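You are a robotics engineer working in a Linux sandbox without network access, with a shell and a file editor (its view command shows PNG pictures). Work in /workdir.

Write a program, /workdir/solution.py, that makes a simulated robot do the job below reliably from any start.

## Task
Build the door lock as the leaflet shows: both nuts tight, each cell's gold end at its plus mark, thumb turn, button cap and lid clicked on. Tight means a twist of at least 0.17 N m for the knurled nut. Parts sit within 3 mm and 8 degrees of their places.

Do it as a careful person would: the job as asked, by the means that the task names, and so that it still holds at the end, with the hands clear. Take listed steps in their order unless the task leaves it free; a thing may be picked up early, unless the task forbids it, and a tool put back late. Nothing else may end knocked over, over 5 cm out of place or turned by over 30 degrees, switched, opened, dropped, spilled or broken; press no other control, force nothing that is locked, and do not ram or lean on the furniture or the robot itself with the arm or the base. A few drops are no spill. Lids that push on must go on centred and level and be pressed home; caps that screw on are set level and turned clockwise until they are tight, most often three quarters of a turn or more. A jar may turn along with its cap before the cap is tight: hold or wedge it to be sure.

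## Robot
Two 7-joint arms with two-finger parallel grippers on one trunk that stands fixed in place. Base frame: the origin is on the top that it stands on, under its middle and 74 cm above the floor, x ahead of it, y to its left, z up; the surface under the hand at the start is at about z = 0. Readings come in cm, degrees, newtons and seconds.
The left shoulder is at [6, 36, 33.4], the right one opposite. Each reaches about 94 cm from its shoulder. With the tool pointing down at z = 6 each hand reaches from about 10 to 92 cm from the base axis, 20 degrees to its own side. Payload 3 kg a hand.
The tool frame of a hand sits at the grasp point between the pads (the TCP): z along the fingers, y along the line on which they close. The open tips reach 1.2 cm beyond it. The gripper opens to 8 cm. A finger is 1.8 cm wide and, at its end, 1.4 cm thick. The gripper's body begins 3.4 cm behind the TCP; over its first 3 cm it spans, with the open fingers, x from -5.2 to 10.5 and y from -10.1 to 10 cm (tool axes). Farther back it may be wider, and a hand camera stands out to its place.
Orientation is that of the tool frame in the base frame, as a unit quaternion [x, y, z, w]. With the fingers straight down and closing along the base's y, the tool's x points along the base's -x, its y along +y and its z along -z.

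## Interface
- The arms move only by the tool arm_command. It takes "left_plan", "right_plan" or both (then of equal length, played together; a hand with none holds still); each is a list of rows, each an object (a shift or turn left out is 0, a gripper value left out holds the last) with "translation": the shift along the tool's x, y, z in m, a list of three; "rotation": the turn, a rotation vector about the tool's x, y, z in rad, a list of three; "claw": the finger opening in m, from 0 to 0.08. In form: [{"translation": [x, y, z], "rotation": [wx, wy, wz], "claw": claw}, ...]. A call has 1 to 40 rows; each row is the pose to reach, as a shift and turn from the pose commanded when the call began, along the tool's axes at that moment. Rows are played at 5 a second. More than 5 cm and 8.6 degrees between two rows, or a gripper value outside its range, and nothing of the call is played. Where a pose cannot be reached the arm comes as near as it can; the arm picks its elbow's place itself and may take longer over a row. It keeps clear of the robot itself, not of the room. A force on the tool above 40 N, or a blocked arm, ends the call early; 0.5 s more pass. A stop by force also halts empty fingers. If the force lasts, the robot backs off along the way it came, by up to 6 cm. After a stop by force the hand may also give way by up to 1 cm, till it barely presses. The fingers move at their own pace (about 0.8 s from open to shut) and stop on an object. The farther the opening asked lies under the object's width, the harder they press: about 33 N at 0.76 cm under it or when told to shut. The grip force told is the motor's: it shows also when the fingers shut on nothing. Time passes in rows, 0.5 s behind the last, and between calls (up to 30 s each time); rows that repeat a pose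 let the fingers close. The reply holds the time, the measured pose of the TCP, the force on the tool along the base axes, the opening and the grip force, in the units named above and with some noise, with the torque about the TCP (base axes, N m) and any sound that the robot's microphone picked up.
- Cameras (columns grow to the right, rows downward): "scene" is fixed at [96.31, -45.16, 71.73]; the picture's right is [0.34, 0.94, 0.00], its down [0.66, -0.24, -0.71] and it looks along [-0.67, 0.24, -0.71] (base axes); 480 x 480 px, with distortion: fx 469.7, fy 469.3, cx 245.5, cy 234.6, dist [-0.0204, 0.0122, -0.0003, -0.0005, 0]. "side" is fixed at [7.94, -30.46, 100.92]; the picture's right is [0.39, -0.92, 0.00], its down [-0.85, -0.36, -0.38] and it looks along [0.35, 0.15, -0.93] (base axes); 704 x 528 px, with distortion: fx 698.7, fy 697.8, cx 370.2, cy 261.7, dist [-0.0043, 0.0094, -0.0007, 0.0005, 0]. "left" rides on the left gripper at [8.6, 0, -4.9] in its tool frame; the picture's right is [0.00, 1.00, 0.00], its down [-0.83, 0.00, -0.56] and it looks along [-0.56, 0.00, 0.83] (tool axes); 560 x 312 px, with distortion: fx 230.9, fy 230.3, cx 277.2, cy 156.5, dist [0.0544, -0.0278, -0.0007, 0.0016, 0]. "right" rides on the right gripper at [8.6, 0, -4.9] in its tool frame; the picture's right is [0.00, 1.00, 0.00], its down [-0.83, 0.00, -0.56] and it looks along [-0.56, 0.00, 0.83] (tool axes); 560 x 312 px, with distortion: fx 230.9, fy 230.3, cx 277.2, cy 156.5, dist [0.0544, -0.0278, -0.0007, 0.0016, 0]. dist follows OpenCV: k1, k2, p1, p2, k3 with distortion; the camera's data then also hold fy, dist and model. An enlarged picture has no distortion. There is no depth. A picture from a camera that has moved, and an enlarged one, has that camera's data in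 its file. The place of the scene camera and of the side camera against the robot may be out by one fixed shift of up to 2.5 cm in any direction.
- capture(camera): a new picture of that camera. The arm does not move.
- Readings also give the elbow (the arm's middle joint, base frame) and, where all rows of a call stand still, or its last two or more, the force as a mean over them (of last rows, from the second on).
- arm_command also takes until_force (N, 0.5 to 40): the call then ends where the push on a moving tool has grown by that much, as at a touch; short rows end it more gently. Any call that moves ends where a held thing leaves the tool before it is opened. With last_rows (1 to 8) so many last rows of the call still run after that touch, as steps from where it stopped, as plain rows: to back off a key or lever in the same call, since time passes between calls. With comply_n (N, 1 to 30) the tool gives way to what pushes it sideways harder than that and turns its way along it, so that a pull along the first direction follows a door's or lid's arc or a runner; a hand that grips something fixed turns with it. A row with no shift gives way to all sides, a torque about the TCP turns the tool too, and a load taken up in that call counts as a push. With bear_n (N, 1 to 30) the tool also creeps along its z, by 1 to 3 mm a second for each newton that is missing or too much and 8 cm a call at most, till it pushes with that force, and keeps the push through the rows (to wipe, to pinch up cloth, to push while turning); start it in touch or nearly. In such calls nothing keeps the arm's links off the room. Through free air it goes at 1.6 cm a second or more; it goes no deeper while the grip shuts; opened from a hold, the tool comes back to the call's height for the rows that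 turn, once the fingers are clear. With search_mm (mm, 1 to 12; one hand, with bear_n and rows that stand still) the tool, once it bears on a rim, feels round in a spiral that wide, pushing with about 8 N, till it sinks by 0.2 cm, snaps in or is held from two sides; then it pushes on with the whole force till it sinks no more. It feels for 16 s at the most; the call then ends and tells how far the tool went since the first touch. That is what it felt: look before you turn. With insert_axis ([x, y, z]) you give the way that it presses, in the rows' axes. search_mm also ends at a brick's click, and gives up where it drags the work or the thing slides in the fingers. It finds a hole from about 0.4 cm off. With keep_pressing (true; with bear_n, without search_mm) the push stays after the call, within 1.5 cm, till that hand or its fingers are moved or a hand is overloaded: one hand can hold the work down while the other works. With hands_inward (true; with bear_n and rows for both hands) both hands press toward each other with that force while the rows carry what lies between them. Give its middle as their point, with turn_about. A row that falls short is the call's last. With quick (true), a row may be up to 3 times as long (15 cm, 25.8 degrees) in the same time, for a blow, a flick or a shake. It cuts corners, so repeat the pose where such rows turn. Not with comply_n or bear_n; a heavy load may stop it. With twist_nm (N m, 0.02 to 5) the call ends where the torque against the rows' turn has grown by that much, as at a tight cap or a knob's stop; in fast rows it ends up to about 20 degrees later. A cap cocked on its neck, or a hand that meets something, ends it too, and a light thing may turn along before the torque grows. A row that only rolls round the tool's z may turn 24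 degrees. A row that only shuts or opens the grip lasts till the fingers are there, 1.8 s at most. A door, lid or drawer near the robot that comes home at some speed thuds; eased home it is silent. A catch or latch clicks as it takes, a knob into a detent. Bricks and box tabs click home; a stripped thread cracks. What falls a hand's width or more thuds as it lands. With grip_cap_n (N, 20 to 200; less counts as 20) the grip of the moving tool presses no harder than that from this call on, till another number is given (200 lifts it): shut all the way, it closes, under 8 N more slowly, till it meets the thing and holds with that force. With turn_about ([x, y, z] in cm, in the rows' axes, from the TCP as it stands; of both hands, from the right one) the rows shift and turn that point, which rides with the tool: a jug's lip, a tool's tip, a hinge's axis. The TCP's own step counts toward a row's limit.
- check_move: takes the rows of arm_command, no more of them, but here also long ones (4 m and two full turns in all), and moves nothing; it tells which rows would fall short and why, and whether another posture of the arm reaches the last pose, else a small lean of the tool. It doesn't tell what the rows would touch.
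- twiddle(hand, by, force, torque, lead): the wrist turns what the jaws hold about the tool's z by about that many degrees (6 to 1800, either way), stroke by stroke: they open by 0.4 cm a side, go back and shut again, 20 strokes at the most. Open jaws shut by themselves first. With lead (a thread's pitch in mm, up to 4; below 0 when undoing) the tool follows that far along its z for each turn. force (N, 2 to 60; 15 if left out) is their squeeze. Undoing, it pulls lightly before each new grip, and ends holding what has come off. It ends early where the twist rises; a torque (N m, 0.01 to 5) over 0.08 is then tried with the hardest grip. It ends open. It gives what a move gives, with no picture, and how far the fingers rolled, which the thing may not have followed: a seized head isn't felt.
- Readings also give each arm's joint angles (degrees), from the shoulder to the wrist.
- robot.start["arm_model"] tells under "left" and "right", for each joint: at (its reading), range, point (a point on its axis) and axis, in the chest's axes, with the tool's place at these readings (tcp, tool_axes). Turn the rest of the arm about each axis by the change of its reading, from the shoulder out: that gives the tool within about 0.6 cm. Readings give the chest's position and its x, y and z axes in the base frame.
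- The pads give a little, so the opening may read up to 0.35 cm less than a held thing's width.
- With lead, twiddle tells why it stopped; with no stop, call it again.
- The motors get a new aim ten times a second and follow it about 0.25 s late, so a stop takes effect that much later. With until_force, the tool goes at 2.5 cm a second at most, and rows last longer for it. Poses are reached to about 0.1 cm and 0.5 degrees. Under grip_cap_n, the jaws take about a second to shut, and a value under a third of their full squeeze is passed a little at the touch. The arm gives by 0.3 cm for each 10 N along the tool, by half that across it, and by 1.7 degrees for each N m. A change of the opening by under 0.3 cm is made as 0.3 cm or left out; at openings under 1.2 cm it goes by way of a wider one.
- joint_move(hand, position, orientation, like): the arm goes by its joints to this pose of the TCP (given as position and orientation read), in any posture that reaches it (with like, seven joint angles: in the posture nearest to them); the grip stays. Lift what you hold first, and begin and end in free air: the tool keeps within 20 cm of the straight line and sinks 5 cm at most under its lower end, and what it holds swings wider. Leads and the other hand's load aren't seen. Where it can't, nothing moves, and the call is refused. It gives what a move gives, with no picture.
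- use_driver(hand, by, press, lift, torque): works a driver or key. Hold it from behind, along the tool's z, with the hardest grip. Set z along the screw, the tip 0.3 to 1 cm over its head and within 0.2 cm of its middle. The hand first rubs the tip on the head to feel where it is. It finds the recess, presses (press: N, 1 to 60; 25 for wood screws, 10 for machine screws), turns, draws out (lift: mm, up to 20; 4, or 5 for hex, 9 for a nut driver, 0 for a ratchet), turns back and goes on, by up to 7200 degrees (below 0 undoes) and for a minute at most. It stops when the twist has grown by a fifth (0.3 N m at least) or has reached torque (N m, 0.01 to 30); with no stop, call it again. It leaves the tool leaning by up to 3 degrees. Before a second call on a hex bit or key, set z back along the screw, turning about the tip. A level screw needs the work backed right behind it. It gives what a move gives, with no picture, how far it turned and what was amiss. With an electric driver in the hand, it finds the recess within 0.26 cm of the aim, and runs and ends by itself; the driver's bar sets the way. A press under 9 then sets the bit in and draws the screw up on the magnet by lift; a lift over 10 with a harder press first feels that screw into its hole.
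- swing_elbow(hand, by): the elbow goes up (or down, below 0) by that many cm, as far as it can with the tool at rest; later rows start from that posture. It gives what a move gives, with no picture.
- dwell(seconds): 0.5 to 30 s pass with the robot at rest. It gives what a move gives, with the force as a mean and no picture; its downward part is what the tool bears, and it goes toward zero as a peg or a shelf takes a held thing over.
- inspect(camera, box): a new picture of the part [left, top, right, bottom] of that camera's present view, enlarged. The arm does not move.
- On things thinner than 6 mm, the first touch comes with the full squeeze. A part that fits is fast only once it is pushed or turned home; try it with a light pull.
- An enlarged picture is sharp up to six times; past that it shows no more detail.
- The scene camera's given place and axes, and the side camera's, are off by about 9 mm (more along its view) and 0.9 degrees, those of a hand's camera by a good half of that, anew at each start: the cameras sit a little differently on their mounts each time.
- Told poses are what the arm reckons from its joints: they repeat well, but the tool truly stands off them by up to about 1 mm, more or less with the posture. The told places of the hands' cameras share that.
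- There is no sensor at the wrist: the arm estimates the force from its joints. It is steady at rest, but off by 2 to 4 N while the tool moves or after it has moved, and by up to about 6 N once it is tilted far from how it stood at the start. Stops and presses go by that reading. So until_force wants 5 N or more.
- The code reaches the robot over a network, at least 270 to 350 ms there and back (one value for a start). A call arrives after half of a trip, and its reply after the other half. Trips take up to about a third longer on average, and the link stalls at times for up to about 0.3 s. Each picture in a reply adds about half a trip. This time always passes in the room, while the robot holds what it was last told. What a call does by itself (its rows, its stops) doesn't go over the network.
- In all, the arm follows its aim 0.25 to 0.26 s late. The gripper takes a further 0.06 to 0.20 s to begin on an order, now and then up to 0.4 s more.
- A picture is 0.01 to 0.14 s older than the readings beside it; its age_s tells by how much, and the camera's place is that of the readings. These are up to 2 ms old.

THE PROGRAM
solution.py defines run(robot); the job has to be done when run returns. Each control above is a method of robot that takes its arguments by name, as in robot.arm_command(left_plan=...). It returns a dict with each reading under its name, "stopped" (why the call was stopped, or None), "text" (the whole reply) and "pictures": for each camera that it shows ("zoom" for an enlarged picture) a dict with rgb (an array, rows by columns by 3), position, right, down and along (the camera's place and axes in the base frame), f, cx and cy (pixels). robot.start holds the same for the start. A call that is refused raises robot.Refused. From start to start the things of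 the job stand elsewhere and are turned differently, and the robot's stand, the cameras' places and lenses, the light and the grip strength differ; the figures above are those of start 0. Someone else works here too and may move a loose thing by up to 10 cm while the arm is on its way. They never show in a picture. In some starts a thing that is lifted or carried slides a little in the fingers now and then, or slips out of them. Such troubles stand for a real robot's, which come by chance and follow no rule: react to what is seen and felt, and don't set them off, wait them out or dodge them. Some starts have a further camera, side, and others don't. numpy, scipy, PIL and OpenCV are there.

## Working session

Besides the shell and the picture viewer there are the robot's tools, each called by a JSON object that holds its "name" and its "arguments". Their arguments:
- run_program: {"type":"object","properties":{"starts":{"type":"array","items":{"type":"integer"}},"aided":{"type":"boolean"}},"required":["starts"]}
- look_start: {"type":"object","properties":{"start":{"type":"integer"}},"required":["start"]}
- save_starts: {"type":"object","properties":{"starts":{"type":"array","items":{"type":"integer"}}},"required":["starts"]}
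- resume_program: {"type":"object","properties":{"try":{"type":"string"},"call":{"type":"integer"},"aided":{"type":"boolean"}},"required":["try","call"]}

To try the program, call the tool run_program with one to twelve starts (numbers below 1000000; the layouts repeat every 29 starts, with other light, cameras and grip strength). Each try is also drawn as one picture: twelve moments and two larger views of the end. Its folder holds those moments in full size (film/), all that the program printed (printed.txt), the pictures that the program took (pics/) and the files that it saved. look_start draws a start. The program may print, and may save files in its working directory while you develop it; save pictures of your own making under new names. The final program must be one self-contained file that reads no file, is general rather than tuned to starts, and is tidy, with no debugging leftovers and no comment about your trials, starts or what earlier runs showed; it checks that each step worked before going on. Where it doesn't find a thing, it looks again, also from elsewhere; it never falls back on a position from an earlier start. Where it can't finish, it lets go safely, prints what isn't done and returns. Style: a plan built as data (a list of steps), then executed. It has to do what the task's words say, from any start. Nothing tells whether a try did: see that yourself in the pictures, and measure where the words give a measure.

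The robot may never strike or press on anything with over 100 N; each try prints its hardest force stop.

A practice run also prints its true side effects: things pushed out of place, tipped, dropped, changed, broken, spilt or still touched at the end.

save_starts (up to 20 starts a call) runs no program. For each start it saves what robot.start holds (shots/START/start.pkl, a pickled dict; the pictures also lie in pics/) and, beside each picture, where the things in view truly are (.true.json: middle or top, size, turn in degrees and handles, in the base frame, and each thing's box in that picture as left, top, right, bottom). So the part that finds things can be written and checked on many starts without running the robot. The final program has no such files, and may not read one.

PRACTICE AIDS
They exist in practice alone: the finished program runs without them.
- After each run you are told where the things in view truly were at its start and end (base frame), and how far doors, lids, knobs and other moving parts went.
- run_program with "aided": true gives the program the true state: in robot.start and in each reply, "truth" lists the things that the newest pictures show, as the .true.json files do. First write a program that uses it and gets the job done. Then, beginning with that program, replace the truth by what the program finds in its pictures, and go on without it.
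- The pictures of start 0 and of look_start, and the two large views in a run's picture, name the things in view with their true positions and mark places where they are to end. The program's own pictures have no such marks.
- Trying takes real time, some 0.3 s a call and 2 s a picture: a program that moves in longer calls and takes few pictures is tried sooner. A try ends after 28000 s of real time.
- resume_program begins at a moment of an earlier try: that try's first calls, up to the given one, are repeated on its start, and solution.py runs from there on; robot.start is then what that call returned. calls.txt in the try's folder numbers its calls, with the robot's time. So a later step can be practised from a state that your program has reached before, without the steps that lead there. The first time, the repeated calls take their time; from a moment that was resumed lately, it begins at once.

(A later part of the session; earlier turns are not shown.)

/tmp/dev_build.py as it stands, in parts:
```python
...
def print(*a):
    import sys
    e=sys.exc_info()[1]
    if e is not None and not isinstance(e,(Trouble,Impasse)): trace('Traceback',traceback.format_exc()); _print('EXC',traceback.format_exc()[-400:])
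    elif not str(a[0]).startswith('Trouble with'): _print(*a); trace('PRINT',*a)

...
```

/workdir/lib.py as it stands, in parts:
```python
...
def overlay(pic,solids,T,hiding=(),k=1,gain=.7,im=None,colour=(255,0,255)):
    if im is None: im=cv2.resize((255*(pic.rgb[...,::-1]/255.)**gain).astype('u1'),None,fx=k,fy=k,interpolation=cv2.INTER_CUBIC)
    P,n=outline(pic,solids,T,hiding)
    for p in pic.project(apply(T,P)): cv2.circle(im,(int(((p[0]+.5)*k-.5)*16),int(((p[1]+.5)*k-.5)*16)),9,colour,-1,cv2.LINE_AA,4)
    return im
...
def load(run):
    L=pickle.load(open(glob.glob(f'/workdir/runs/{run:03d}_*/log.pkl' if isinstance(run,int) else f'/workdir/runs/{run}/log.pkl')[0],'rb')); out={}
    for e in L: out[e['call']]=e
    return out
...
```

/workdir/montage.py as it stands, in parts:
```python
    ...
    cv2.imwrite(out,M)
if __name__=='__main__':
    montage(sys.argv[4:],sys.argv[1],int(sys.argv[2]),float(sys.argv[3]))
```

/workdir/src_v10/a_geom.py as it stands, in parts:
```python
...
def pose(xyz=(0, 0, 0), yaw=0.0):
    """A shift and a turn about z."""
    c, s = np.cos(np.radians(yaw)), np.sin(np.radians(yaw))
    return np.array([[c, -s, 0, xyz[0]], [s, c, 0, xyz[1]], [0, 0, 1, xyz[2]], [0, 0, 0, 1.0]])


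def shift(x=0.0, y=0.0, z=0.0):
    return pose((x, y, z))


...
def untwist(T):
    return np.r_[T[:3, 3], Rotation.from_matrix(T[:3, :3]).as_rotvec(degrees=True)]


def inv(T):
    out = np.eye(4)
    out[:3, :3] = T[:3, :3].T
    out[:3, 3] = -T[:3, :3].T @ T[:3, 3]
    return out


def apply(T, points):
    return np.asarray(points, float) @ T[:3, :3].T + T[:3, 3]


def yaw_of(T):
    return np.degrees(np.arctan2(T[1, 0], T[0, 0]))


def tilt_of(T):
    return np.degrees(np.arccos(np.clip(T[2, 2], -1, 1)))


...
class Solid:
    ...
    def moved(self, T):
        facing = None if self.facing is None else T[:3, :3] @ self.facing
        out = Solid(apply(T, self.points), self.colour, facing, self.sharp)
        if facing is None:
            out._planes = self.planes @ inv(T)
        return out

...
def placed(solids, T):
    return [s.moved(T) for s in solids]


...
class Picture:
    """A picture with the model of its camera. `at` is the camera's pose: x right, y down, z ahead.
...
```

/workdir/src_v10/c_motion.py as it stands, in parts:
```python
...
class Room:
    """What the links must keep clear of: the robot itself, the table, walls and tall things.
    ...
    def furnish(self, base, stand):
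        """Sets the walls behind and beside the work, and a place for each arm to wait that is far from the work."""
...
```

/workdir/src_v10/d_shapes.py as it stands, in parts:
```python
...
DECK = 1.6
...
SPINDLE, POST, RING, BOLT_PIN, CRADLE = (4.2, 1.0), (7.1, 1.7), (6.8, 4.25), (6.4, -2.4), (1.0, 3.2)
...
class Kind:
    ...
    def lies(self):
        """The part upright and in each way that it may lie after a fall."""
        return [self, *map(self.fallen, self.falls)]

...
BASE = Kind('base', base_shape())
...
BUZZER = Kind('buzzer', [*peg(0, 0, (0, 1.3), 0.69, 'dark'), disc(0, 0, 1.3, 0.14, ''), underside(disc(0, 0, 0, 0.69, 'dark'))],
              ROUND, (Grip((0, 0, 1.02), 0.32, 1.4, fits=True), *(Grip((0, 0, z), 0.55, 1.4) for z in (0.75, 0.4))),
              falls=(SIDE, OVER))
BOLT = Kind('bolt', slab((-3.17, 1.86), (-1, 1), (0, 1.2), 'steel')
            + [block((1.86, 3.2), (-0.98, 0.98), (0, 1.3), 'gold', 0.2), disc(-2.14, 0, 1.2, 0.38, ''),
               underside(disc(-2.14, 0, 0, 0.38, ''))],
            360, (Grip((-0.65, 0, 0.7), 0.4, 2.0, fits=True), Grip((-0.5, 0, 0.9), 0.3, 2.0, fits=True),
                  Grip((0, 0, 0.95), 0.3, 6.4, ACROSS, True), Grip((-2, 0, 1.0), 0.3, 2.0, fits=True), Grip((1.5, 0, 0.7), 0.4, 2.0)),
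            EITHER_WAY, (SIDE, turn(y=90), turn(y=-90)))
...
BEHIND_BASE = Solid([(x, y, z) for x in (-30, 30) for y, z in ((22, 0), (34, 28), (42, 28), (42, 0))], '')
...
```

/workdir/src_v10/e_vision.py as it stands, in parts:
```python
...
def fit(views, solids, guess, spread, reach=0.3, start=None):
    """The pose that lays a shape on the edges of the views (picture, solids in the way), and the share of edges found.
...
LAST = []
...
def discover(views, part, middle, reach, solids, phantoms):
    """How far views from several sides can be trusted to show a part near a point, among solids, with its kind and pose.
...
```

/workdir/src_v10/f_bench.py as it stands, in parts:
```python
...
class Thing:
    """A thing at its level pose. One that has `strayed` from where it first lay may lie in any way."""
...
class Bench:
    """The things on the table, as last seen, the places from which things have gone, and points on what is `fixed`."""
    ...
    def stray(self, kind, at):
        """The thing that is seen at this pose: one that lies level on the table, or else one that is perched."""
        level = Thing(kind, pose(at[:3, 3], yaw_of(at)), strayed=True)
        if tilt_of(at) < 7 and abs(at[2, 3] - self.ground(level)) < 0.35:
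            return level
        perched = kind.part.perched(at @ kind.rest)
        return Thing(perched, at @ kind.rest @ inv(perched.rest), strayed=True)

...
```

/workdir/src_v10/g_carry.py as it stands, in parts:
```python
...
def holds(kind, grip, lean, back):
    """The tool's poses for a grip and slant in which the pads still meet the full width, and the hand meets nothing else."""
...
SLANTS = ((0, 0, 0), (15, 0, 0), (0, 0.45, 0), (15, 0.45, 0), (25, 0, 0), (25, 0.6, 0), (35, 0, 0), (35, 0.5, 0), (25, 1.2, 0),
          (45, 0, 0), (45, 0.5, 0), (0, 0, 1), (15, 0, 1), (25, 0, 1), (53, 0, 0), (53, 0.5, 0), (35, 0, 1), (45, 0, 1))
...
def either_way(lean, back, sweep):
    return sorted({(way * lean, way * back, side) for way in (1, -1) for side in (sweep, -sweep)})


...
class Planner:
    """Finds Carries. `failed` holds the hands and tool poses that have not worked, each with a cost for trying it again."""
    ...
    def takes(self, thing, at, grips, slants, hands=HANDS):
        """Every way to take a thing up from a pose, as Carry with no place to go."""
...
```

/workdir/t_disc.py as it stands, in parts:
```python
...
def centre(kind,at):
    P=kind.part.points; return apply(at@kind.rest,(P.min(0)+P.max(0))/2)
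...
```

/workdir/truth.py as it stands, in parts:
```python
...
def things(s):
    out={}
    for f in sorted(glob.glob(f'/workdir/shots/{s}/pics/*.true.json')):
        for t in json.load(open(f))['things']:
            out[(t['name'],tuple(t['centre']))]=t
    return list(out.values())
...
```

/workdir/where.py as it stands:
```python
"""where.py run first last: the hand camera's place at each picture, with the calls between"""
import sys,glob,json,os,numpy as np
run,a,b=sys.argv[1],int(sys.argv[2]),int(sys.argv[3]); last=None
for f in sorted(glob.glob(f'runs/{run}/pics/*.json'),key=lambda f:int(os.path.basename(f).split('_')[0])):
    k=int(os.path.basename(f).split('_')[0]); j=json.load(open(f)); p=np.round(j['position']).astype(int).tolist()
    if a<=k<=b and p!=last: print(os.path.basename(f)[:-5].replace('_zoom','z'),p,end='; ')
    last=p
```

```bash
cd /workdir; python where.py 068_start156 380 900 | cut -c1-2600; echo; python near.py 068_start156 24 -32 1.7 380 900 16 14; awk '{d=$2-p; p=$2; if (NR>1 && d>20) printf "%s:%.0f@%d ", $1, d, $2}' runs/068_start156/calls.txt
```

```text
390_right [47, 16, 30]; 397z [50, 16, 32]; 404_right [54, 22, 31]; 409_right [37, -9, 31]; 411_right [14, 23, 31]; 424_left [44, 33, 30]; 432_left [48, -41, 36]; 447_right [-21, 32, 30]; 460_right [55, -63, 31]; 472_left [-1, -13, 36]; 479_left [35, -22, 36]; 500_right [21, 18, 30]; 510_right [52, -43, 31]; 511z [52, -44, 31]; 520_right [4, -52, 36]; 529_right [43, -24, 36]; 543_left [24, -20, 18]; 546_left [42, -13, 36]; 556z [52, -26, 28]; 560z [25, -16, 32]; 563z [39, -22, 36]; 566z [58, -22, 32]; 569z [41, -8, 28]; 573z [39, -6, 32]; 576z [49, -18, 28]; 580z [25, -8, 28]; 583z [23, -19, 36]; 586z [42, -19, 32]; 589z [26, -4, 28]; 592z [29, -27, 26]; 597z [17, -19, 24]; 600z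 [37, -10, 24]; 603z [24, -9, 32]; 606z [36, -21, 28]; 609z [25, 4, 28]; 612z [23, -24, 26]; 616z [42, -18, 28]; 619z [16, -18, 24]; 622_left [41, -10, 36]; 634_right [40, -46, 36]; 644_right [48, 22, 36]; 654_right [5, 14, 31]; 672_left [-15, -11, 30]; 690_right [55, -66, 31]; 697_right [37, -24, 36]; 718_left [-24, -37, 30]; 738_right [7, -61, 34]; 746_right [43, -24, 36]; 760_left [5, -8, 30]; 771_right [60, -47, 36]; 784_right [15, 2, 30]; 801_left [-18, -17, 30]; 818_right [46, -49, 36]; 833_left [44, 33, 30]; 849_right [-22, 35, 30]; 864_right [34, 6, 36]; 870_right [2, 0, 36]; 878_right [52, -49, 36]; 885_right [37, -33, 36]; 891_right [26, -17, 32]; 899_right [54, -53, 30]; 

23
833:25@1682 993:28@1990 1155:33@2321 
```

View /workdir/view/a.png

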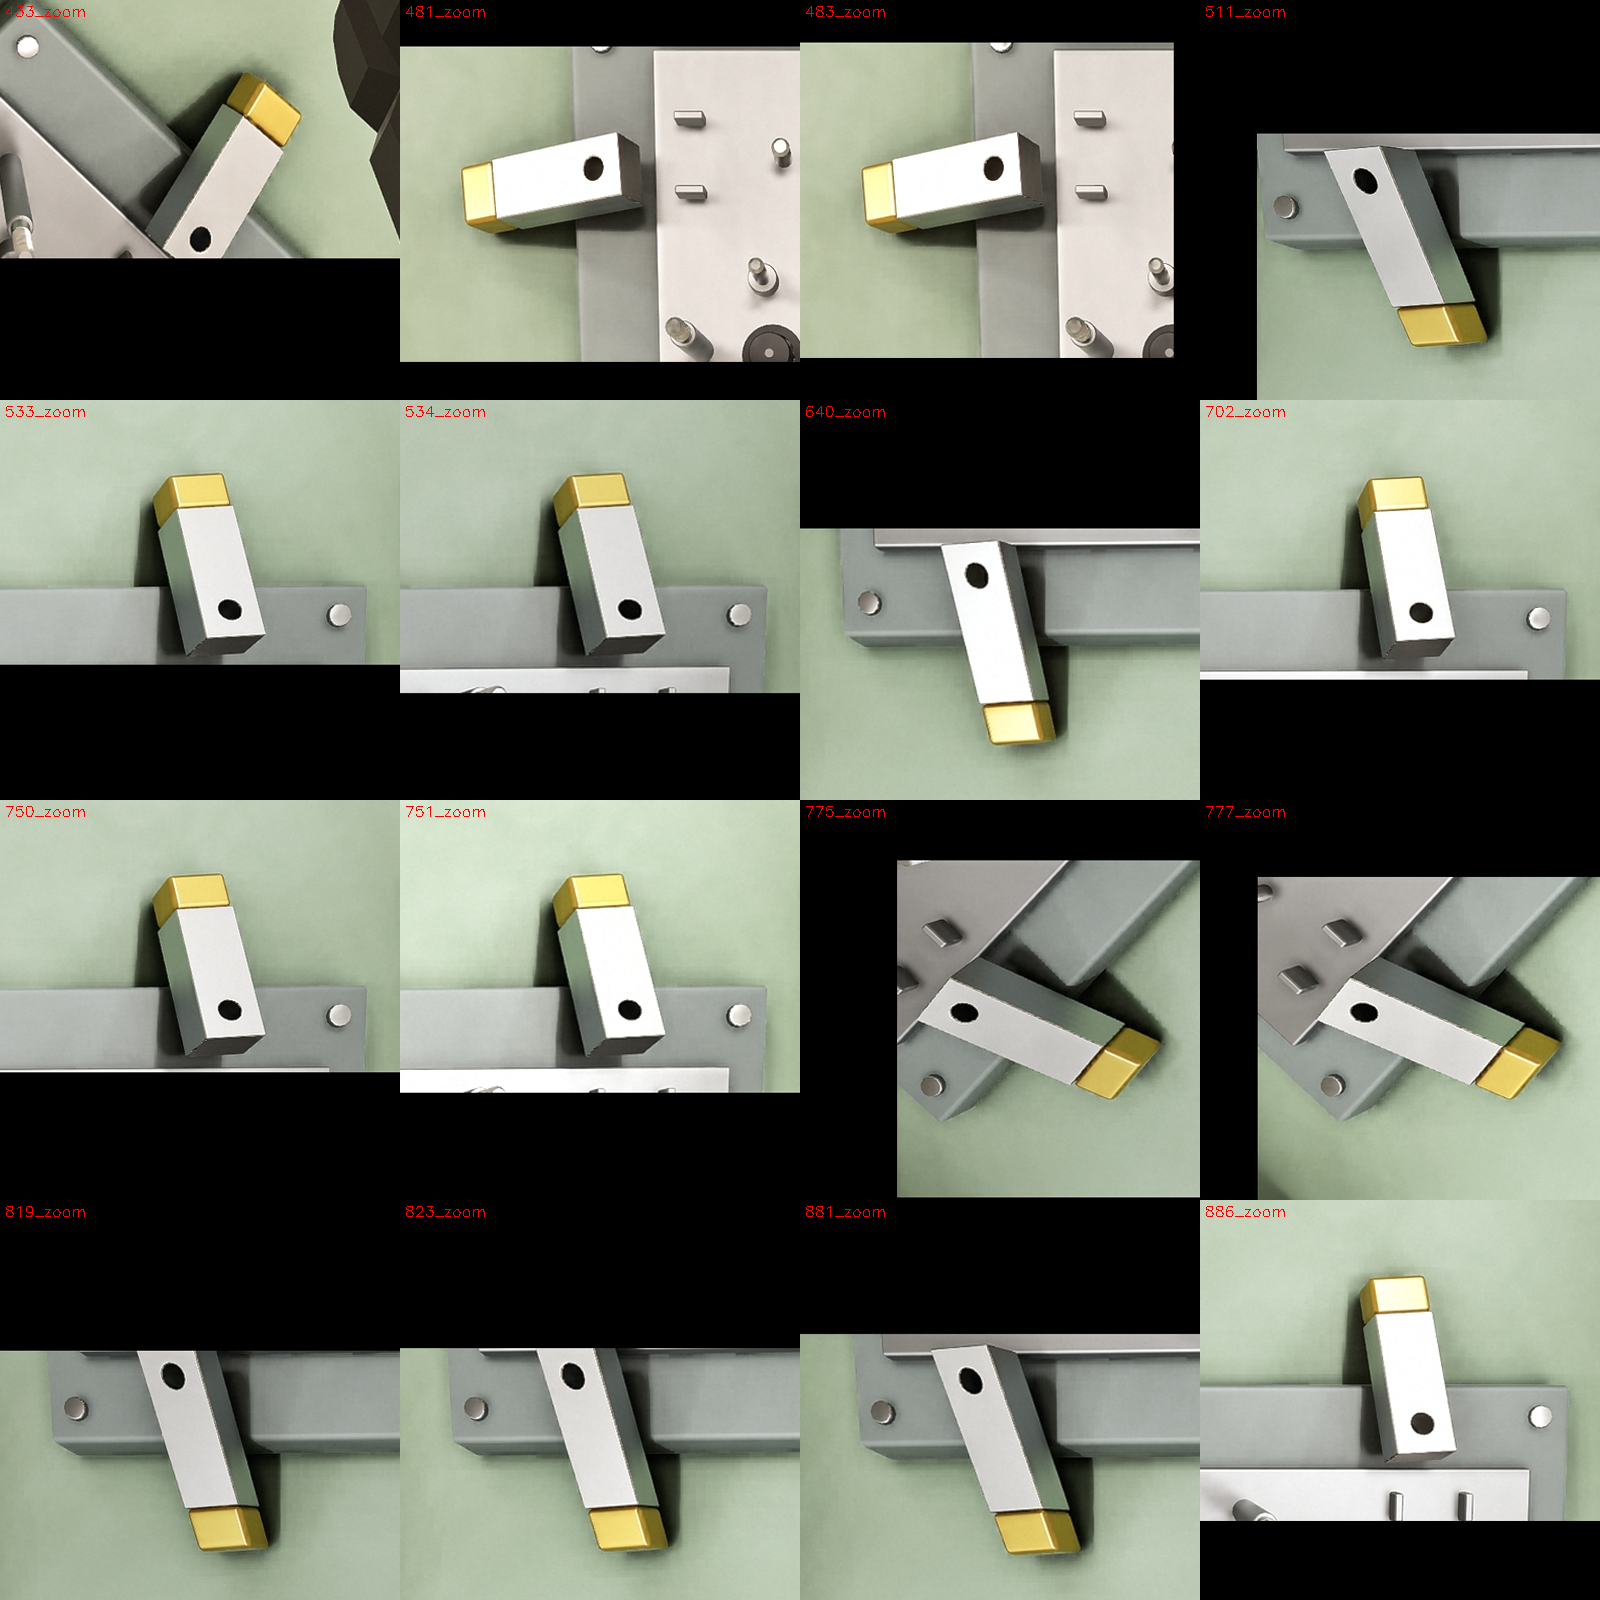

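View /workdir/runs/068_start156/film.png

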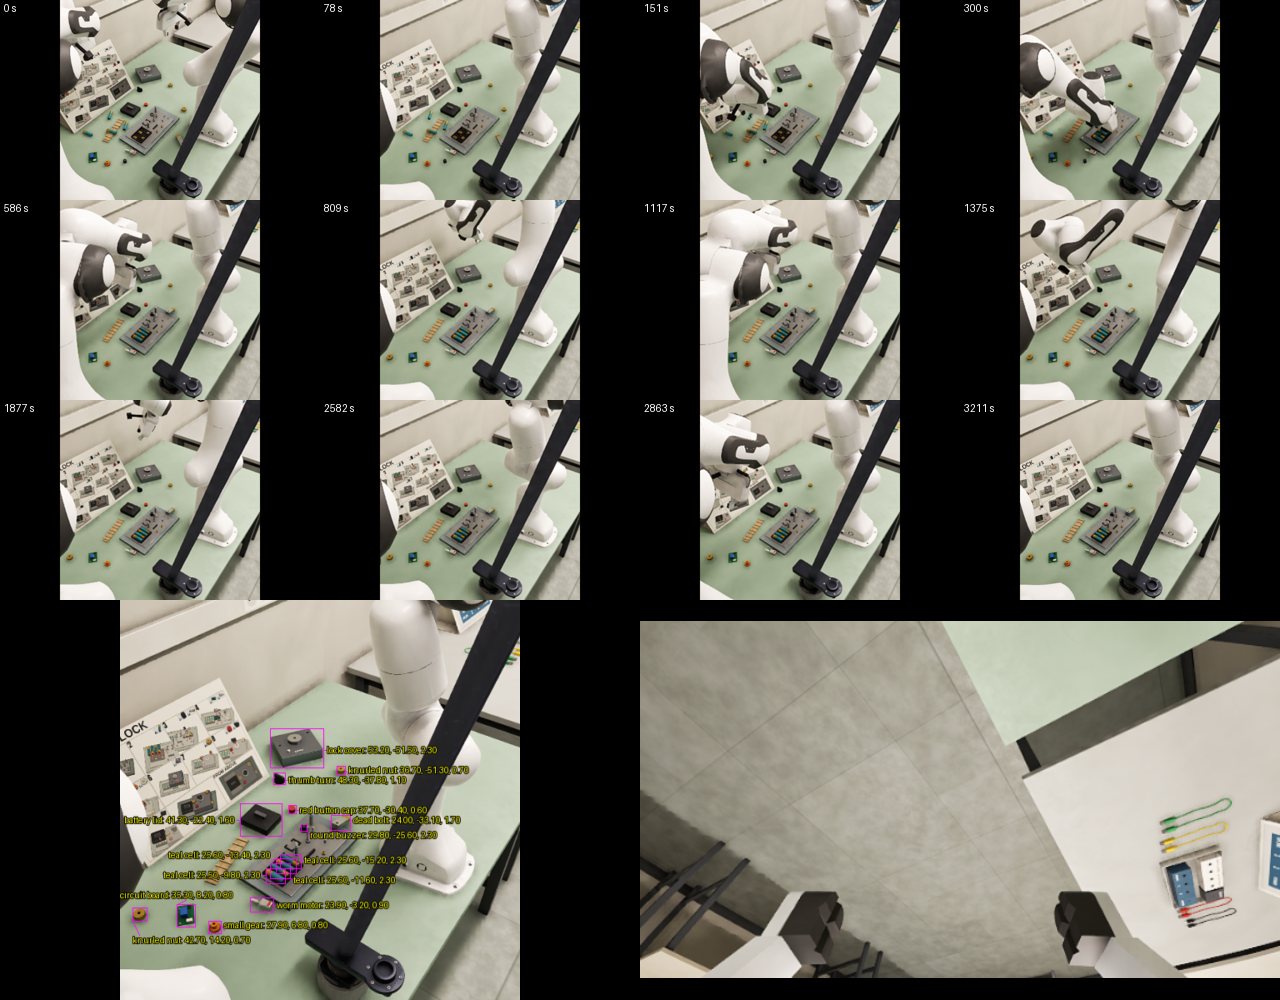

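```bash
cd /workdir && cat src/f_bench.py; grep -n "def discover" -A62 src/e_vision.py; grep -n "^BOLT\b" -A6 src/d_shapes.py; grep -n "class Kind" -A75 src/d_shapes.py; python where.py 068_start156 250 390 | cut -c1-900; cat lib.py | head -20; grep -n "class Picture" -A16 src/*.py
```

```text
# ---------------------------------------------------------------- what lies where

@dataclass(eq=False)
class Thing:
    """A thing at its level pose. One that has `strayed` from where it first lay may lie in any way."""
    kind: Kind
    at: np.ndarray
    fitted: bool = False
    strayed: bool = False

    @property
    def fallen(self):
        return self.kind is not self.kind.part

    @property
    def perched(self):
        """Whether it rests on or against another thing, in a way of its own."""
        return self.kind not in self.kind.part.lies

    @property
    def solids(self):
        return placed(self.kind.solids, self.at)

    @property
    def points(self):
        return apply(self.at, self.kind.points)

    @property
    def middle(self):
        return apply(self.at, self.kind.middle)

    @property
    def xy(self):
        return self.at[:2, 3]

    def surround(self, margin):
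        """Points that enclose all that the thing may take up, and a margin."""
        points = np.vstack([apply(self.at @ doubt, self.kind.points) for doubt in self.kind.doubts])
        return (points[:, None] + circle(0, 0, 0, margin, 4)).reshape(-1, 3)


class Bench:
    """The things on the table, as last seen, the places from which things have gone, and points on what is `fixed`."""

    def __init__(self, things=()):
        self.things, self.gaps, self.fixed = list(things), [], np.zeros((0, 3))

    def forget(self, thing):
        self.things.remove(thing)
        self.gaps.append(thing.xy)

    def first(self, kind):
        return next((t for t in self.things if t.kind is kind), None)

    def loose(self, kind):
        return [t for t in self.things if t.kind.part is kind and not t.fitted]

    def lacks(self, kind):
        return PARTS.get(kind, 1) - sum(t.kind.part is kind for t in self.things)

    def has_room(self, thing):
        """Whether a thing could lie there without being inside another; a cell may lie on the rack."""
        top = apply(thing.at, np.vstack(list(probes(thing.kind)[0].values()))) * [1, 1, 0]
        others = [t for t in self.near(thing.xy, thing.kind.radius, [thing]) if {t.kind, thing.kind} != {CELL, RACK}]
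        return not others or blocked(np.array([*thing.xy, 999]), top, [s for t in others for s in t.solids]).mean() < 0.2

    def clearance(self, thing):
        """The gap between a thing and the others, as seen from above."""
        return cdist(thing.points[:, :2], self.skin(thing.xy, thing.kind.radius + 3, [thing])[:, :2]).min(initial=3)

    def ground(self, thing):
        """The height at which a loose thing lies: on the table, or a cell on the rack."""
        rack = self.first(RACK)
        on_rack = rack and thing.kind is CELL and np.all(np.abs(apply(inv(rack.at), thing.at[:3, 3])[:2]) < (7.4, 1.2))
        return 0.5 if on_rack else 0.0

    def stray(self, kind, at):
        """The thing that is seen at this pose: one that lies level on the table, or else one that is perched."""
        level = Thing(kind, pose(at[:3, 3], yaw_of(at)), strayed=True)
        if tilt_of(at) < 7 and abs(at[2, 3] - self.ground(level)) < 0.35:
            return level
        perched = kind.part.perched(at @ kind.rest)
        return Thing(perched, at @ kind.rest @ inv(perched.rest), strayed=True)

    def near(self, xy, reach, without=()):
        return [t for t in self.things if t not in without and norm(t.xy - xy[:2]) < reach + t.kind.radius]

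    def solids(self, xy, reach, without=()):
        return [s for t in self.near(xy, reach, without) for s in t.solids]

    def skin(self, xy, reach, without=()):
        fixed = self.fixed[norm(self.fixed[:, :2] - xy[:2]) < reach]
        return np.vstack([fixed, *(apply(t.at, t.kind.skin) for t in self.near(xy, reach, without))])
365:def discover(views, part, middle, reach, solids, phantoms):
366-    """How far views from several sides can be trusted to show a part near a point, among solids, with its kind and pose.
367-
368-    From a trust of 1 up there is no doubt. `phantoms` are places where a part was seen before but proved not to be.
369-    """
370-    step = max(0.25, part.radius / 12)
371-    line = np.arange(-reach, reach, step)
372-    grid = np.stack(np.meshgrid(line, line, np.arange(0.3, 10, step)), -1).reshape(-1, 3)
373-    grid = grid[norm(grid[:, :2]) < reach] + [*middle[:2], 0]
374-    grid = grid[depth_in(grid, solids) < 0]
375-    scans = [Scan(picture, grid, step * 0.7) for picture, _ in views]
376-    starts = []
377-    for kind, tilt in itertools.product(part.lies, TILTS):
378-        for yaw in np.arange(0, kind.period if tilt is TILTS[0] else 360, 15 if tilt is TILTS[0] else 30):
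379-            at = pose(middle, yaw) @ tilt @ shift(*-kind.middle)
380-            scores = sum(scan.scores(kind, at) for scan in scans) / len(scans)
381-            starts.append((scores.max() * (1 if tilt is TILTS[0] else 0.95), kind, shift(*grid[scores.argmax()] - middle) @ at))
382-    found = []
383-    for score, kind, at in sorted(starts, key=lambda start: -start[0])[:40]:
384-        centre = shift(*kind.middle)
385-        at = fit(views, placed(kind.solids, inv(centre)), at @ centre, (0.6, 0.6, 0.6, 15, 15, 15), 0.5)[0] @ inv(centre)
386-        core, skin = apply(at, kind.core), apply(at, kind.skin)
387-        sunk = np.mean((depth_in(core, solids) > 0.1) | (core[:, 2] < -0.1))
388-        afloat = min(skin[:, 2].min(), -depth_in(skin, solids).max()) > 0.35
389-        edges, colours, count = proof(views, kind, at)
390-        trust = min(edges / 0.64, colours / 0.66) - 0.3 * afloat - 0.2 * sum(norm(skin.mean(0) - p) < 1 for p in phantoms)
391-        LAST.append((kind, edges, colours, at, count, sunk, score))
392-        if sunk < (0.3 if part in (COVER, LID) else 0.1) and edges * (colours + 0.2) > 0.45 and trust > 0.5:
393-            found.append((trust >= 1, count * (edges - 0.4) * (colours + 0.2), trust, kind, at))
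394-    return max(found, key=lambda item: item[:2])[2:] if found else (0, None, None)
395-
396-
397-# ---------------------------------------------------------------- how a hand's camera sits on its mount
398-
399-def mount_by_fingers(picture, opening, mount=None):
400-    """The camera's offset from its told pose that lays the fingers on their edges in the picture."""
401-    tool, marks = picture.tool, finger_marks(opening)
402-    if mount is None:
403-        offsets = np.stack(np.mgrid[-1.6:1.6:33j, -1.6:1.6:33j, -2.6:2.6:27j], -1).reshape(-1, 1, 3)
404-        picture.at, tones = tool @ MOUNT, tone(picture.light)
405-        points, normals = (a[::3] for a in outline(picture, marks, tool, []))
406-        uv = picture.pixels(apply(inv(MOUNT), points) - offsets)
407-        rise = norm(sample(tones, uv + 1.5 * normals) - sample(tones, uv - 1.5 * normals))
408-        pads, backs = (picture.pixels(apply(inv(MOUNT), np.vstack([(m.points + m.points.mean(0)) / 2 for m in marks[k::2]]))
409-                                      - offsets) for k in (0, 1))
410-        contrast = sample(tones[..., 1], backs).min(1) - sample(tones[..., 1], pads).max(1)
411-        mount = shift(*offsets[(np.minimum(rise, 4).mean(1) + np.minimum(contrast, 2) / 2).argmax(), 0])
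412-    picture.at = tool @ MOUNT @ mount
413-    seen, found = fit([(picture, [])], marks, tool, (1, 1, 1, 0.01, 0.01, 2), 0.15)
414-    return inv(MOUNT) @ inv(seen) @ picture.at, found
415-
416-
417-def mount_by_base(picture, base):
418-    """The camera's offset with its tilt and height set right, given the pose in which it sees the base."""
419-    fingers = shift(*apply(picture.tool, [0.9, 0, 0.3]))
420-    level = pose(yaw=yaw_of(base)) @ inv(base)
421-    level[:3, 3] = 0
422-    right = fingers @ level @ inv(fingers)
423-    sight = (fingers - picture.at)[:3, 3]
424-    return inv(picture.tool @ MOUNT) @ shift(*-sight / sight[2] * (right @ base)[2, 3]) @ right @ picture.at
206:BOLT = Kind('bolt', slab((-3.17, 1.86), (-1, 1), (0, 1.2), 'steel')
207-            + [block((1.86, 3.2), (-0.98, 0.98), (0, 1.3), 'gold', 0.2), disc(-2.14, 0, 1.2, 0.38, ''),
208-               underside(disc(-2.14, 0, 0, 0.38, ''))],
209-            360, (Grip((-0.65, 0, 0.7), 0.4, 2.0, fits=True), Grip((-0.5, 0, 0.9), 0.3, 2.0, fits=True),
210-                  Grip((0, 0, 0.95), 0.3, 6.4, ACROSS, True), Grip((-2, 0, 1.0), 0.3, 2.0, fits=True), Grip((1.5, 0, 0.7), 0.4, 2.0)),
211-            EITHER_WAY, (SIDE, turn(y=90), turn(y=-90)))
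212-BOARD = Kind('board', slab((-2.49, 2.49), (-1.79, 1.79), (0, 0.17), 'board')
105:class Kind:
106-    """A kind of part. It is the same when turned by `period`, and has about the same colours when moved by `doubts`.
107-
108-    `falls` are the turns in which it may come to rest after a fall. Each makes a Kind of its own: the same `part`,
109-    moved by `rest`.
110-    """
111-    name: str
112-    solids: list
113-    period: float = 360
114-    grips: tuple = ()
115-    doubts: tuple = (np.eye(4),)
116-    falls: tuple = ()
117-    part: 'Kind' = None
118-    rest: np.ndarray = None
119-
120-    def __post_init__(self):
121-        if self.part is None:
122-            self.part, self.rest = self, np.eye(4)
123-
124-    @cached_property
125-    def lies(self):
126-        """The part upright and in each way that it may lie after a fall."""
127-        return [self, *map(self.fallen, self.falls)]
128-
129-    def fallen(self, fall):
130-        rest = shift(*-apply(fall, self.middle)[:2], -(self.points @ fall[2, :3]).min()) @ fall
131-        solids = placed(self.solids, rest)
132-        for solid in solids:
133-            solid.sharp |= fall is not OVER
134-        grips = []
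135-        for grip in self.grips:
136-            ways = [(rest @ pose(yaw=yaw + more))[:3, 1] for yaw in grip.yaws for more in range(0, 360, max(self.period, 90))]
137-            yaws = {round(np.degrees(np.arctan2(-x, y))) % 360 for x, y, z in ways if abs(z) < 0.4}
138-            grips.append(Grip(apply(rest, grip.centre), grip.depth, grip.width, tuple(sorted(yaws))))
139-        period = self.period if fall is OVER else 360
140-        return Kind(self.name, solids, period, tuple(grip for grip in grips if grip.yaws),
141-                    tuple(turn(z=yaw) for yaw in range(0, period, 30)), part=self, rest=rest)
142-
143-    def perched(self, at):
144-        """The part turned as at this pose, with every grip in which the pads would meet it squarely from both sides."""
145-        kind = self.fallen(shift(*-at[:3, 3]) @ at)
146-        skin, grips = np.vstack([s.skin(0.12) for s in kind.solids if s.facing is None]), {}
147-        for grip, depth, yaw in itertools.product(self.grips, (0.55, 0.3, 0.05), range(0, 180, 10)):
148-            place = pose(apply(kind.rest, grip.centre), yaw)
149-            local = apply(inv(place), skin)
150-            local = local[(np.abs(local[:, :2]) < (0.9, 4.4)).all(1) & (local[:, 2] > -depth)]
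151-            low, high = local[:, 1].min(initial=9), local[:, 1].max(initial=-9)
152-            near, far = (local[(np.abs(local[:, 1] - side) < 0.05) & (local[:, 2] > 0.12 - depth)][:, ::2] for side in (low, high))
153-            askew = cdist(near, far).min(initial=9) / (high - low)
154-            if askew < 0.3 and 0.7 < high - low < 7:
155-                way = (*np.round(place[:3, 3] / 0.3), depth, round(yaw / 30))
156-                option = Grip(apply(place, [0, (low + high) / 2, 0]), depth, high - low, (yaw, yaw + 180))
157-                grips[way] = min(grips.get(way, (np.inf,)), (high - low + askew, option), key=lambda item: item[0])
158-        return replace(kind, grips=tuple(grip for _, grip in sorted(grips.values(), key=lambda item: item[0])), doubts=(np.eye(4),))
159-
160-    @cached_property
161-    def points(self):
162-        return np.vstack([s.points for s in self.solids])
163-
164-    @cached_property
165-    def radius(self):
166-        return norm(self.points[:, :2]).max()
167-
168-    @cached_property
169-    def height(self):
170-        return self.points[:, 2].max()
171-
172-    @cached_property
173-    def middle(self):
174-        """About where the weight is."""
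175-        return self.skin.mean(0)
176-
177-    @cached_property
178-    def lift(self):
179-        """The height of the hand at which the part clears the lock."""
180-        return 11 + self.height + self.radius / 7
250z [26, -24, 10]; 266z [28, -24, 19]; 269_left [21, 10, 17]; 273z [21, 10, 9]; 280z [36, -19, 10]; 288z [36, -19, 19]; 291_left [17, -10, 16]; 294z [16, -12, 7]; 300z [53, 11, 16]; 308_left [50, 8, 18]; 311z [50, 8, 9]; 328_left [43, 5, 36]; 341z [54, -8, 28]; 345z [32, -9, 32]; 349z [39, -6, 32]; 352z [49, -18, 29]; 356z [24, -8, 28]; 358_left [40, 7, 31]; 361_left [43, 35, 36]; 368_left [25, -14, 27]; 390_right [47, 16, 30]; 
import glob,pickle,sys,json,time
for _f in sorted(glob.glob('/workdir/src/?_*.py')): exec(compile(open(_f).read(),_f,'exec'))
from montage import montage
from truth import things as _things
KIND={'dead bolt':BOLT,'round buzzer':BUZZER,'worm motor':MOTOR,'large gear':LARGE_GEAR,'small gear':SMALL_GEAR,'circuit board':BOARD,'lock cover':COVER,'teal cell':CELL,'knurled nut':NUT,'thumb turn':TURN,'red button cap':CAP,'battery lid':LID}
def true_pose(t):
    k=KIND[t['name']]; T=pose((*t['centre'][:2],t['centre'][2]-t['size'][2]/2 if t['centre'][2]-t['size'][2]/2>.12 else 0),t['yaw'])
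    return T@shift(-1.22+.1) if k is MOTOR else T
def true_things(s):
    th=_things(s); th=th.values() if isinstance(th,dict) else th
    return [(KIND[t['name']],true_pose(t)) for t in th if t['name'] in KIND]
def start(s): return pickle.load(open(f'/workdir/shots/{s}/start.pkl','rb'))
def overlay(pic,solids,T,hiding=(),k=1,gain=.7,im=None,colour=(255,0,255)):
    if im is None: im=cv2.resize((255*(pic.rgb[...,::-1]/255.)**gain).astype('u1'),None,fx=k,fy=k,interpolation=cv2.INTER_CUBIC)
    P,n=outline(pic,solids,T,hiding)
    for p in pic.project(apply(T,P)): cv2.circle(im,(int(((p[0]+.5)*k-.5)*16),int(((p[1]+.5)*k-.5)*16)),9,colour,-1,cv2.LINE_AA,4)
    return im
KINDS={k.name:k for k in (BASE,CELL,BUZZER,BOLT,BOARD,MOTOR,LARGE_GEAR,SMALL_GEAR,COVER,NUT,CAP,TURN,LID,RACK)}
def load(run):
    L=pickle.load(open(glob.glob(f'/workdir/runs/{run:03d}_*/log.pkl' if isinstance(run,int) else f'/workdir/runs/{run}/log.pkl')[0],'rb')); out={}
src/a_geom.py:175:class Picture:
src/a_geom.py-176-    """A picture with the model of its camera. `at` is the camera's pose: x right, y down, z ahead.
src/a_geom.py-177-
src/a_geom.py-178-    A hand's picture also knows the pose of the tool.
src/a_geom.py-179-    """
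src/a_geom.py-180-
src/a_geom.py-181-    def __init__(self, data):
src/a_geom.py-182-        self.rgb = data['rgb']
src/a_geom.py-183-        self.height, self.width = self.rgb.shape[:2]
src/a_geom.py-184-        self.focal = np.array([data['f'], data.get('fy', data['f'])], float)
src/a_geom.py-185-        self.centre = np.array([data['cx'], data['cy']], float)
src/a_geom.py-186-        self.dist = np.array(data.get('dist', np.zeros(5)), float)
src/a_geom.py-187-        self.told = pose(data['position'])
src/a_geom.py-188-        axes = np.column_stack([data['right'], data['down'], data['along']])
src/a_geom.py-189-        self.told[:3, :3] = Rotation.from_matrix(axes).as_matrix()
src/a_geom.py-190-        self.at, self.tool = self.told, None
src/a_geom.py-191-        self.shades = {}
```

```bash
cd /workdir && cat > t_156.py <<'EOF'
from lib import *
trace=lambda *a:None; LAST=[]
R='runs/068_start156/pics/'
def pic(n):
    j=json.load(open(f'{R}{n}_zoom.json')); j['rgb']=cv2.imread(f'{R}{n}_zoom.png')[...,::-1].copy(); return Picture(j)
base=pose((25.57,-18.8,0),-90); bs=placed(BASE.solids,base)
def fixed(n):
    p=pic(n); seen,e=fit([(p,[])],BASE.solids,base,(1,1,1,1,1,2),1.0); p.at=base@inv(seen)@p.at; print(n,'base',untwist(inv(base)@seen).round(2),round(e,2)); return p
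if __name__=='__main__':
    t=time.time()
    ps=[fixed(n) for n in (556,560,563)]; views=[(p,bs) for p in ps]
    trust,kind,at=discover(views,BOLT,np.array([24,-33,2.5]),7.5,bs,[])
    print('trust',trust,time.time()-t)
    for k,e,c,a,count,sunk,score in sorted(LAST,key=lambda x:-x[1]*x[2])[:6]: print(round(tilt_of(k.rest)),round(e,2),round(c,2),apply(a,k.middle).round(2),round(tilt_of(a)),round(yaw_of(a)),count,round(sunk,2),round(score,2))
    k,e,c,a,*_=max(LAST,key=lambda x:x[1]*x[2])
    pickle.dump((BOLT.lies.index(k),a),open('/tmp/bolt.pkl','wb'))
    cv2.imwrite('view/a.png',np.hstack([cv2.resize(overlay(p,k.solids,a,bs),(640,357)) for p in ps[:2]]))
    room=Room(); room.furnish(base,BEHIND_BASE.moved(base)); room.posture=dict(room.parked)
    bench=Bench([Thing(BASE,base,True),Thing(BUZZER,base@shift(*RING,DECK),True)]); th=bench.stray(k,a); bench.things.append(th)
    print('perched',th.perched,th.at[:3,3],len(th.kind.grips),[(g.centre.round(1).tolist(),g.depth,round(g.width,2),g.yaws) for g in th.kind.grips[:8]])
    P=Planner(room,bench)
    for sl in SLANTS[:8]:
        print(sl,sum(len(holds(th.kind,g,l,b)) for g in th.kind.grips for l,b,s in either_way(*sl)),[(c.hand,round(c.cost,1)) for c in P.takes(th,th.at,th.kind.grips,either_way(*sl))[:3]],round(time.time()-t))
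EOF
timeout 200 python t_156.py; grep -n "^TILTS" -A2 src/e_vision.py; grep -n "def proof" -A22 src/e_vision.py; python where.py 068_start156 900 3000 | cut -c1-1800
```

```text
556 base [ 0.11 -0.44 -0.62 -0.6  -0.36  0.61] 0.36
560 base [ 0.23 -0.64  0.72  0.76  0.05  0.48] 0.94
563 base [ 0.27 -0.44  1.   -0.96  0.08  0.41] 0.6
307:TILTS = (np.eye(4), turn(x=24), turn(x=-24), turn(y=24), turn(y=-24))
308-
309-
351:def proof(views, kind, at):
352-    """The share of a kind's edges that the views show at about this pose, its colours there, and the number of edges."""
353-    found = []
354-    for view in views:
355-        picture = view[0]
356-        seen, edges = fit([view], kind.solids, at, (0.1, 0.1, 0.1, 1, 1, 1), 0.12)
357-        inner = probes(kind)[0]
358-        shares = [sample(shade(picture, colour), picture.project(apply(seen, p))[None]).mean() for colour, p in inner.items()]
359-        colours = np.exp(np.average(np.log(np.array(shares) * 0.9 + 0.1), weights=np.sqrt([len(p) for p in inner.values()])))
360-        found.append((edges, colours, len(outline(picture, kind.solids, seen, view[1])[0])))
361-    edges, colours, counts = np.array(found).T
362-    return (*np.average([edges, colours], axis=1, weights=counts + 1), counts.mean())
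363-
364-
365-def discover(views, part, middle, reach, solids, phantoms):
366-    """How far views from several sides can be trusted to show a part near a point, among solids, with its kind and pose.
367-
368-    From a trust of 1 up there is no doubt. `phantoms` are places where a part was seen before but proved not to be.
369-    """
370-    step = max(0.25, part.radius / 12)
371-    line = np.arange(-reach, reach, step)
372-    grid = np.stack(np.meshgrid(line, line, np.arange(0.3, 10, step)), -1).reshape(-1, 3)
373-    grid = grid[norm(grid[:, :2]) < reach] + [*middle[:2], 0]
910z [51, -39, 32]; 915_right [52, -46, 31]; 924_right [43, -15, 31]; 930_right [52, -72, 31]; 939_right [54, 15, 36]; 952_right [46, -49, 36]; 958_right [52, -53, 31]; 967_left [15, -11, 30]; 976_right [1, -58, 34]; 984_right [14, 23, 31]; 990_right [37, -25, 36]; 1004_right [60, -47, 36]; 1017_right [43, -24, 36]; 1032_right [-6, 11, 31]; 1044_right [45, 46, 31]; 1051_right [15, 2, 30]; 1057_right [37, -33, 36]; 1063_right [48, -39, 30]; 1072z [51, -39, 32]; 1077_right [52, -47, 31]; 1086_right [43, -15, 31]; 1092_right [53, -72, 31]; 1099_right [54, 15, 36]; 1109_right [46, -49, 36]; 1115_right [52, -53, 31]; 1127_left [15, -11, 30]; 1135_right [1, -58, 34]; 1143_right [14, 23, 31]; 1148_right [37, -24, 36]; 1166_left [-18, -20, 30]; 1185_right [60, -47, 36]; 1207_left [41, -22, 31]; 1221_left [-5, 11, 31]; 1247_right [-21, 35, 30]; 1262_right [38, -49, 36]; 1276_right [54, 43, 31]; 1282_right [3, 0, 36]; 1295_right [-16, 15, 30]; 1305_right [27, 24, 30]; 1315_right [52, -47, 24]; 1323_right [43, -22, 41]; 1331_right [53, -73, 41]; 1335_right [54, 15, 41]; 1345_right [46, -49, 41]; 1352_right [52, -53, 24]; 1370_right [13, 28, 24]; 1400_right [60, -51, 41]; 1405_right [37, -25, 41]; 1415_right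 [-2, -57, 38]; 1431_left [-5, -8, 34]; 1453_right [0, 11, 24]; 1460_right [23, 22, 34]; 1481_left [2, -5, 34]; 1494_left [34, 11, 41]; 1505_left [11, -14, 34]; 1512_left [40, -33, 41]; 1523_left [8, -8, 34]; 1556_right [37, -49, 41]; 1567_right [40, -16, 41]; 1579_right [-21, 32, 34]; 1590_right [2, 0, 41]; 1605_left [52, 25, 34]; 1617z [53, -49, 36]; 1620z [53, -66, 29]; 1623z [43, -41, 29]; 1626z [41, -25, 36]; 1629z [41, -8, 29]; 1633z [58, -23, 32]; 1636z [39, -10, 32]; 1639z [49, 2, 29]; 1643z [27, 3, 32]; 1647z [24, -29, 36]; 1655z [26, -10, 32]; 1658z [40, -27, 29]; 
Traceback (most recent call last):
  File "/workdir/t_156.py", line 12, in <module>
    trust,kind,at=discover(views,BOLT,np.array([24,-33,2.5]),7.5,bs,[])
                  ~~~~~~~~^^^^^^^^^^^^^^^^^^^^^^^^^^^^^^^^^^^^^^^^^^^^^
  File "/workdir/src/e_vision.py", line 380, in discover
    scores = sum(scan.scores(kind, at) for scan in scans) / len(scans)
             ~~~^^^^^^^^^^^^^^^^^^^^^^^^^^^^^^^^^^^^^^^^^
  File "/workdir/src/e_vision.py", line 380, in <genexpr>
    scores = sum(scan.scores(kind, at) for scan in scans) / len(scans)
                 ~~~~~~~~~~~^^^^^^^^^^
  File "/workdir/src/e_vision.py", line 348, in scores
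    return (mean(ways[few], points[few]) * colours).ravel()[self.index]
            ~~~~^^^^^^^^^^^^^^^^^^^^^^^^
  File "/workdir/src/e_vision.py", line 339, in mean
    return total / len(points)
           ~~~~~~^~~~~~~~~~~~~
ZeroDivisionError: division by zero
```

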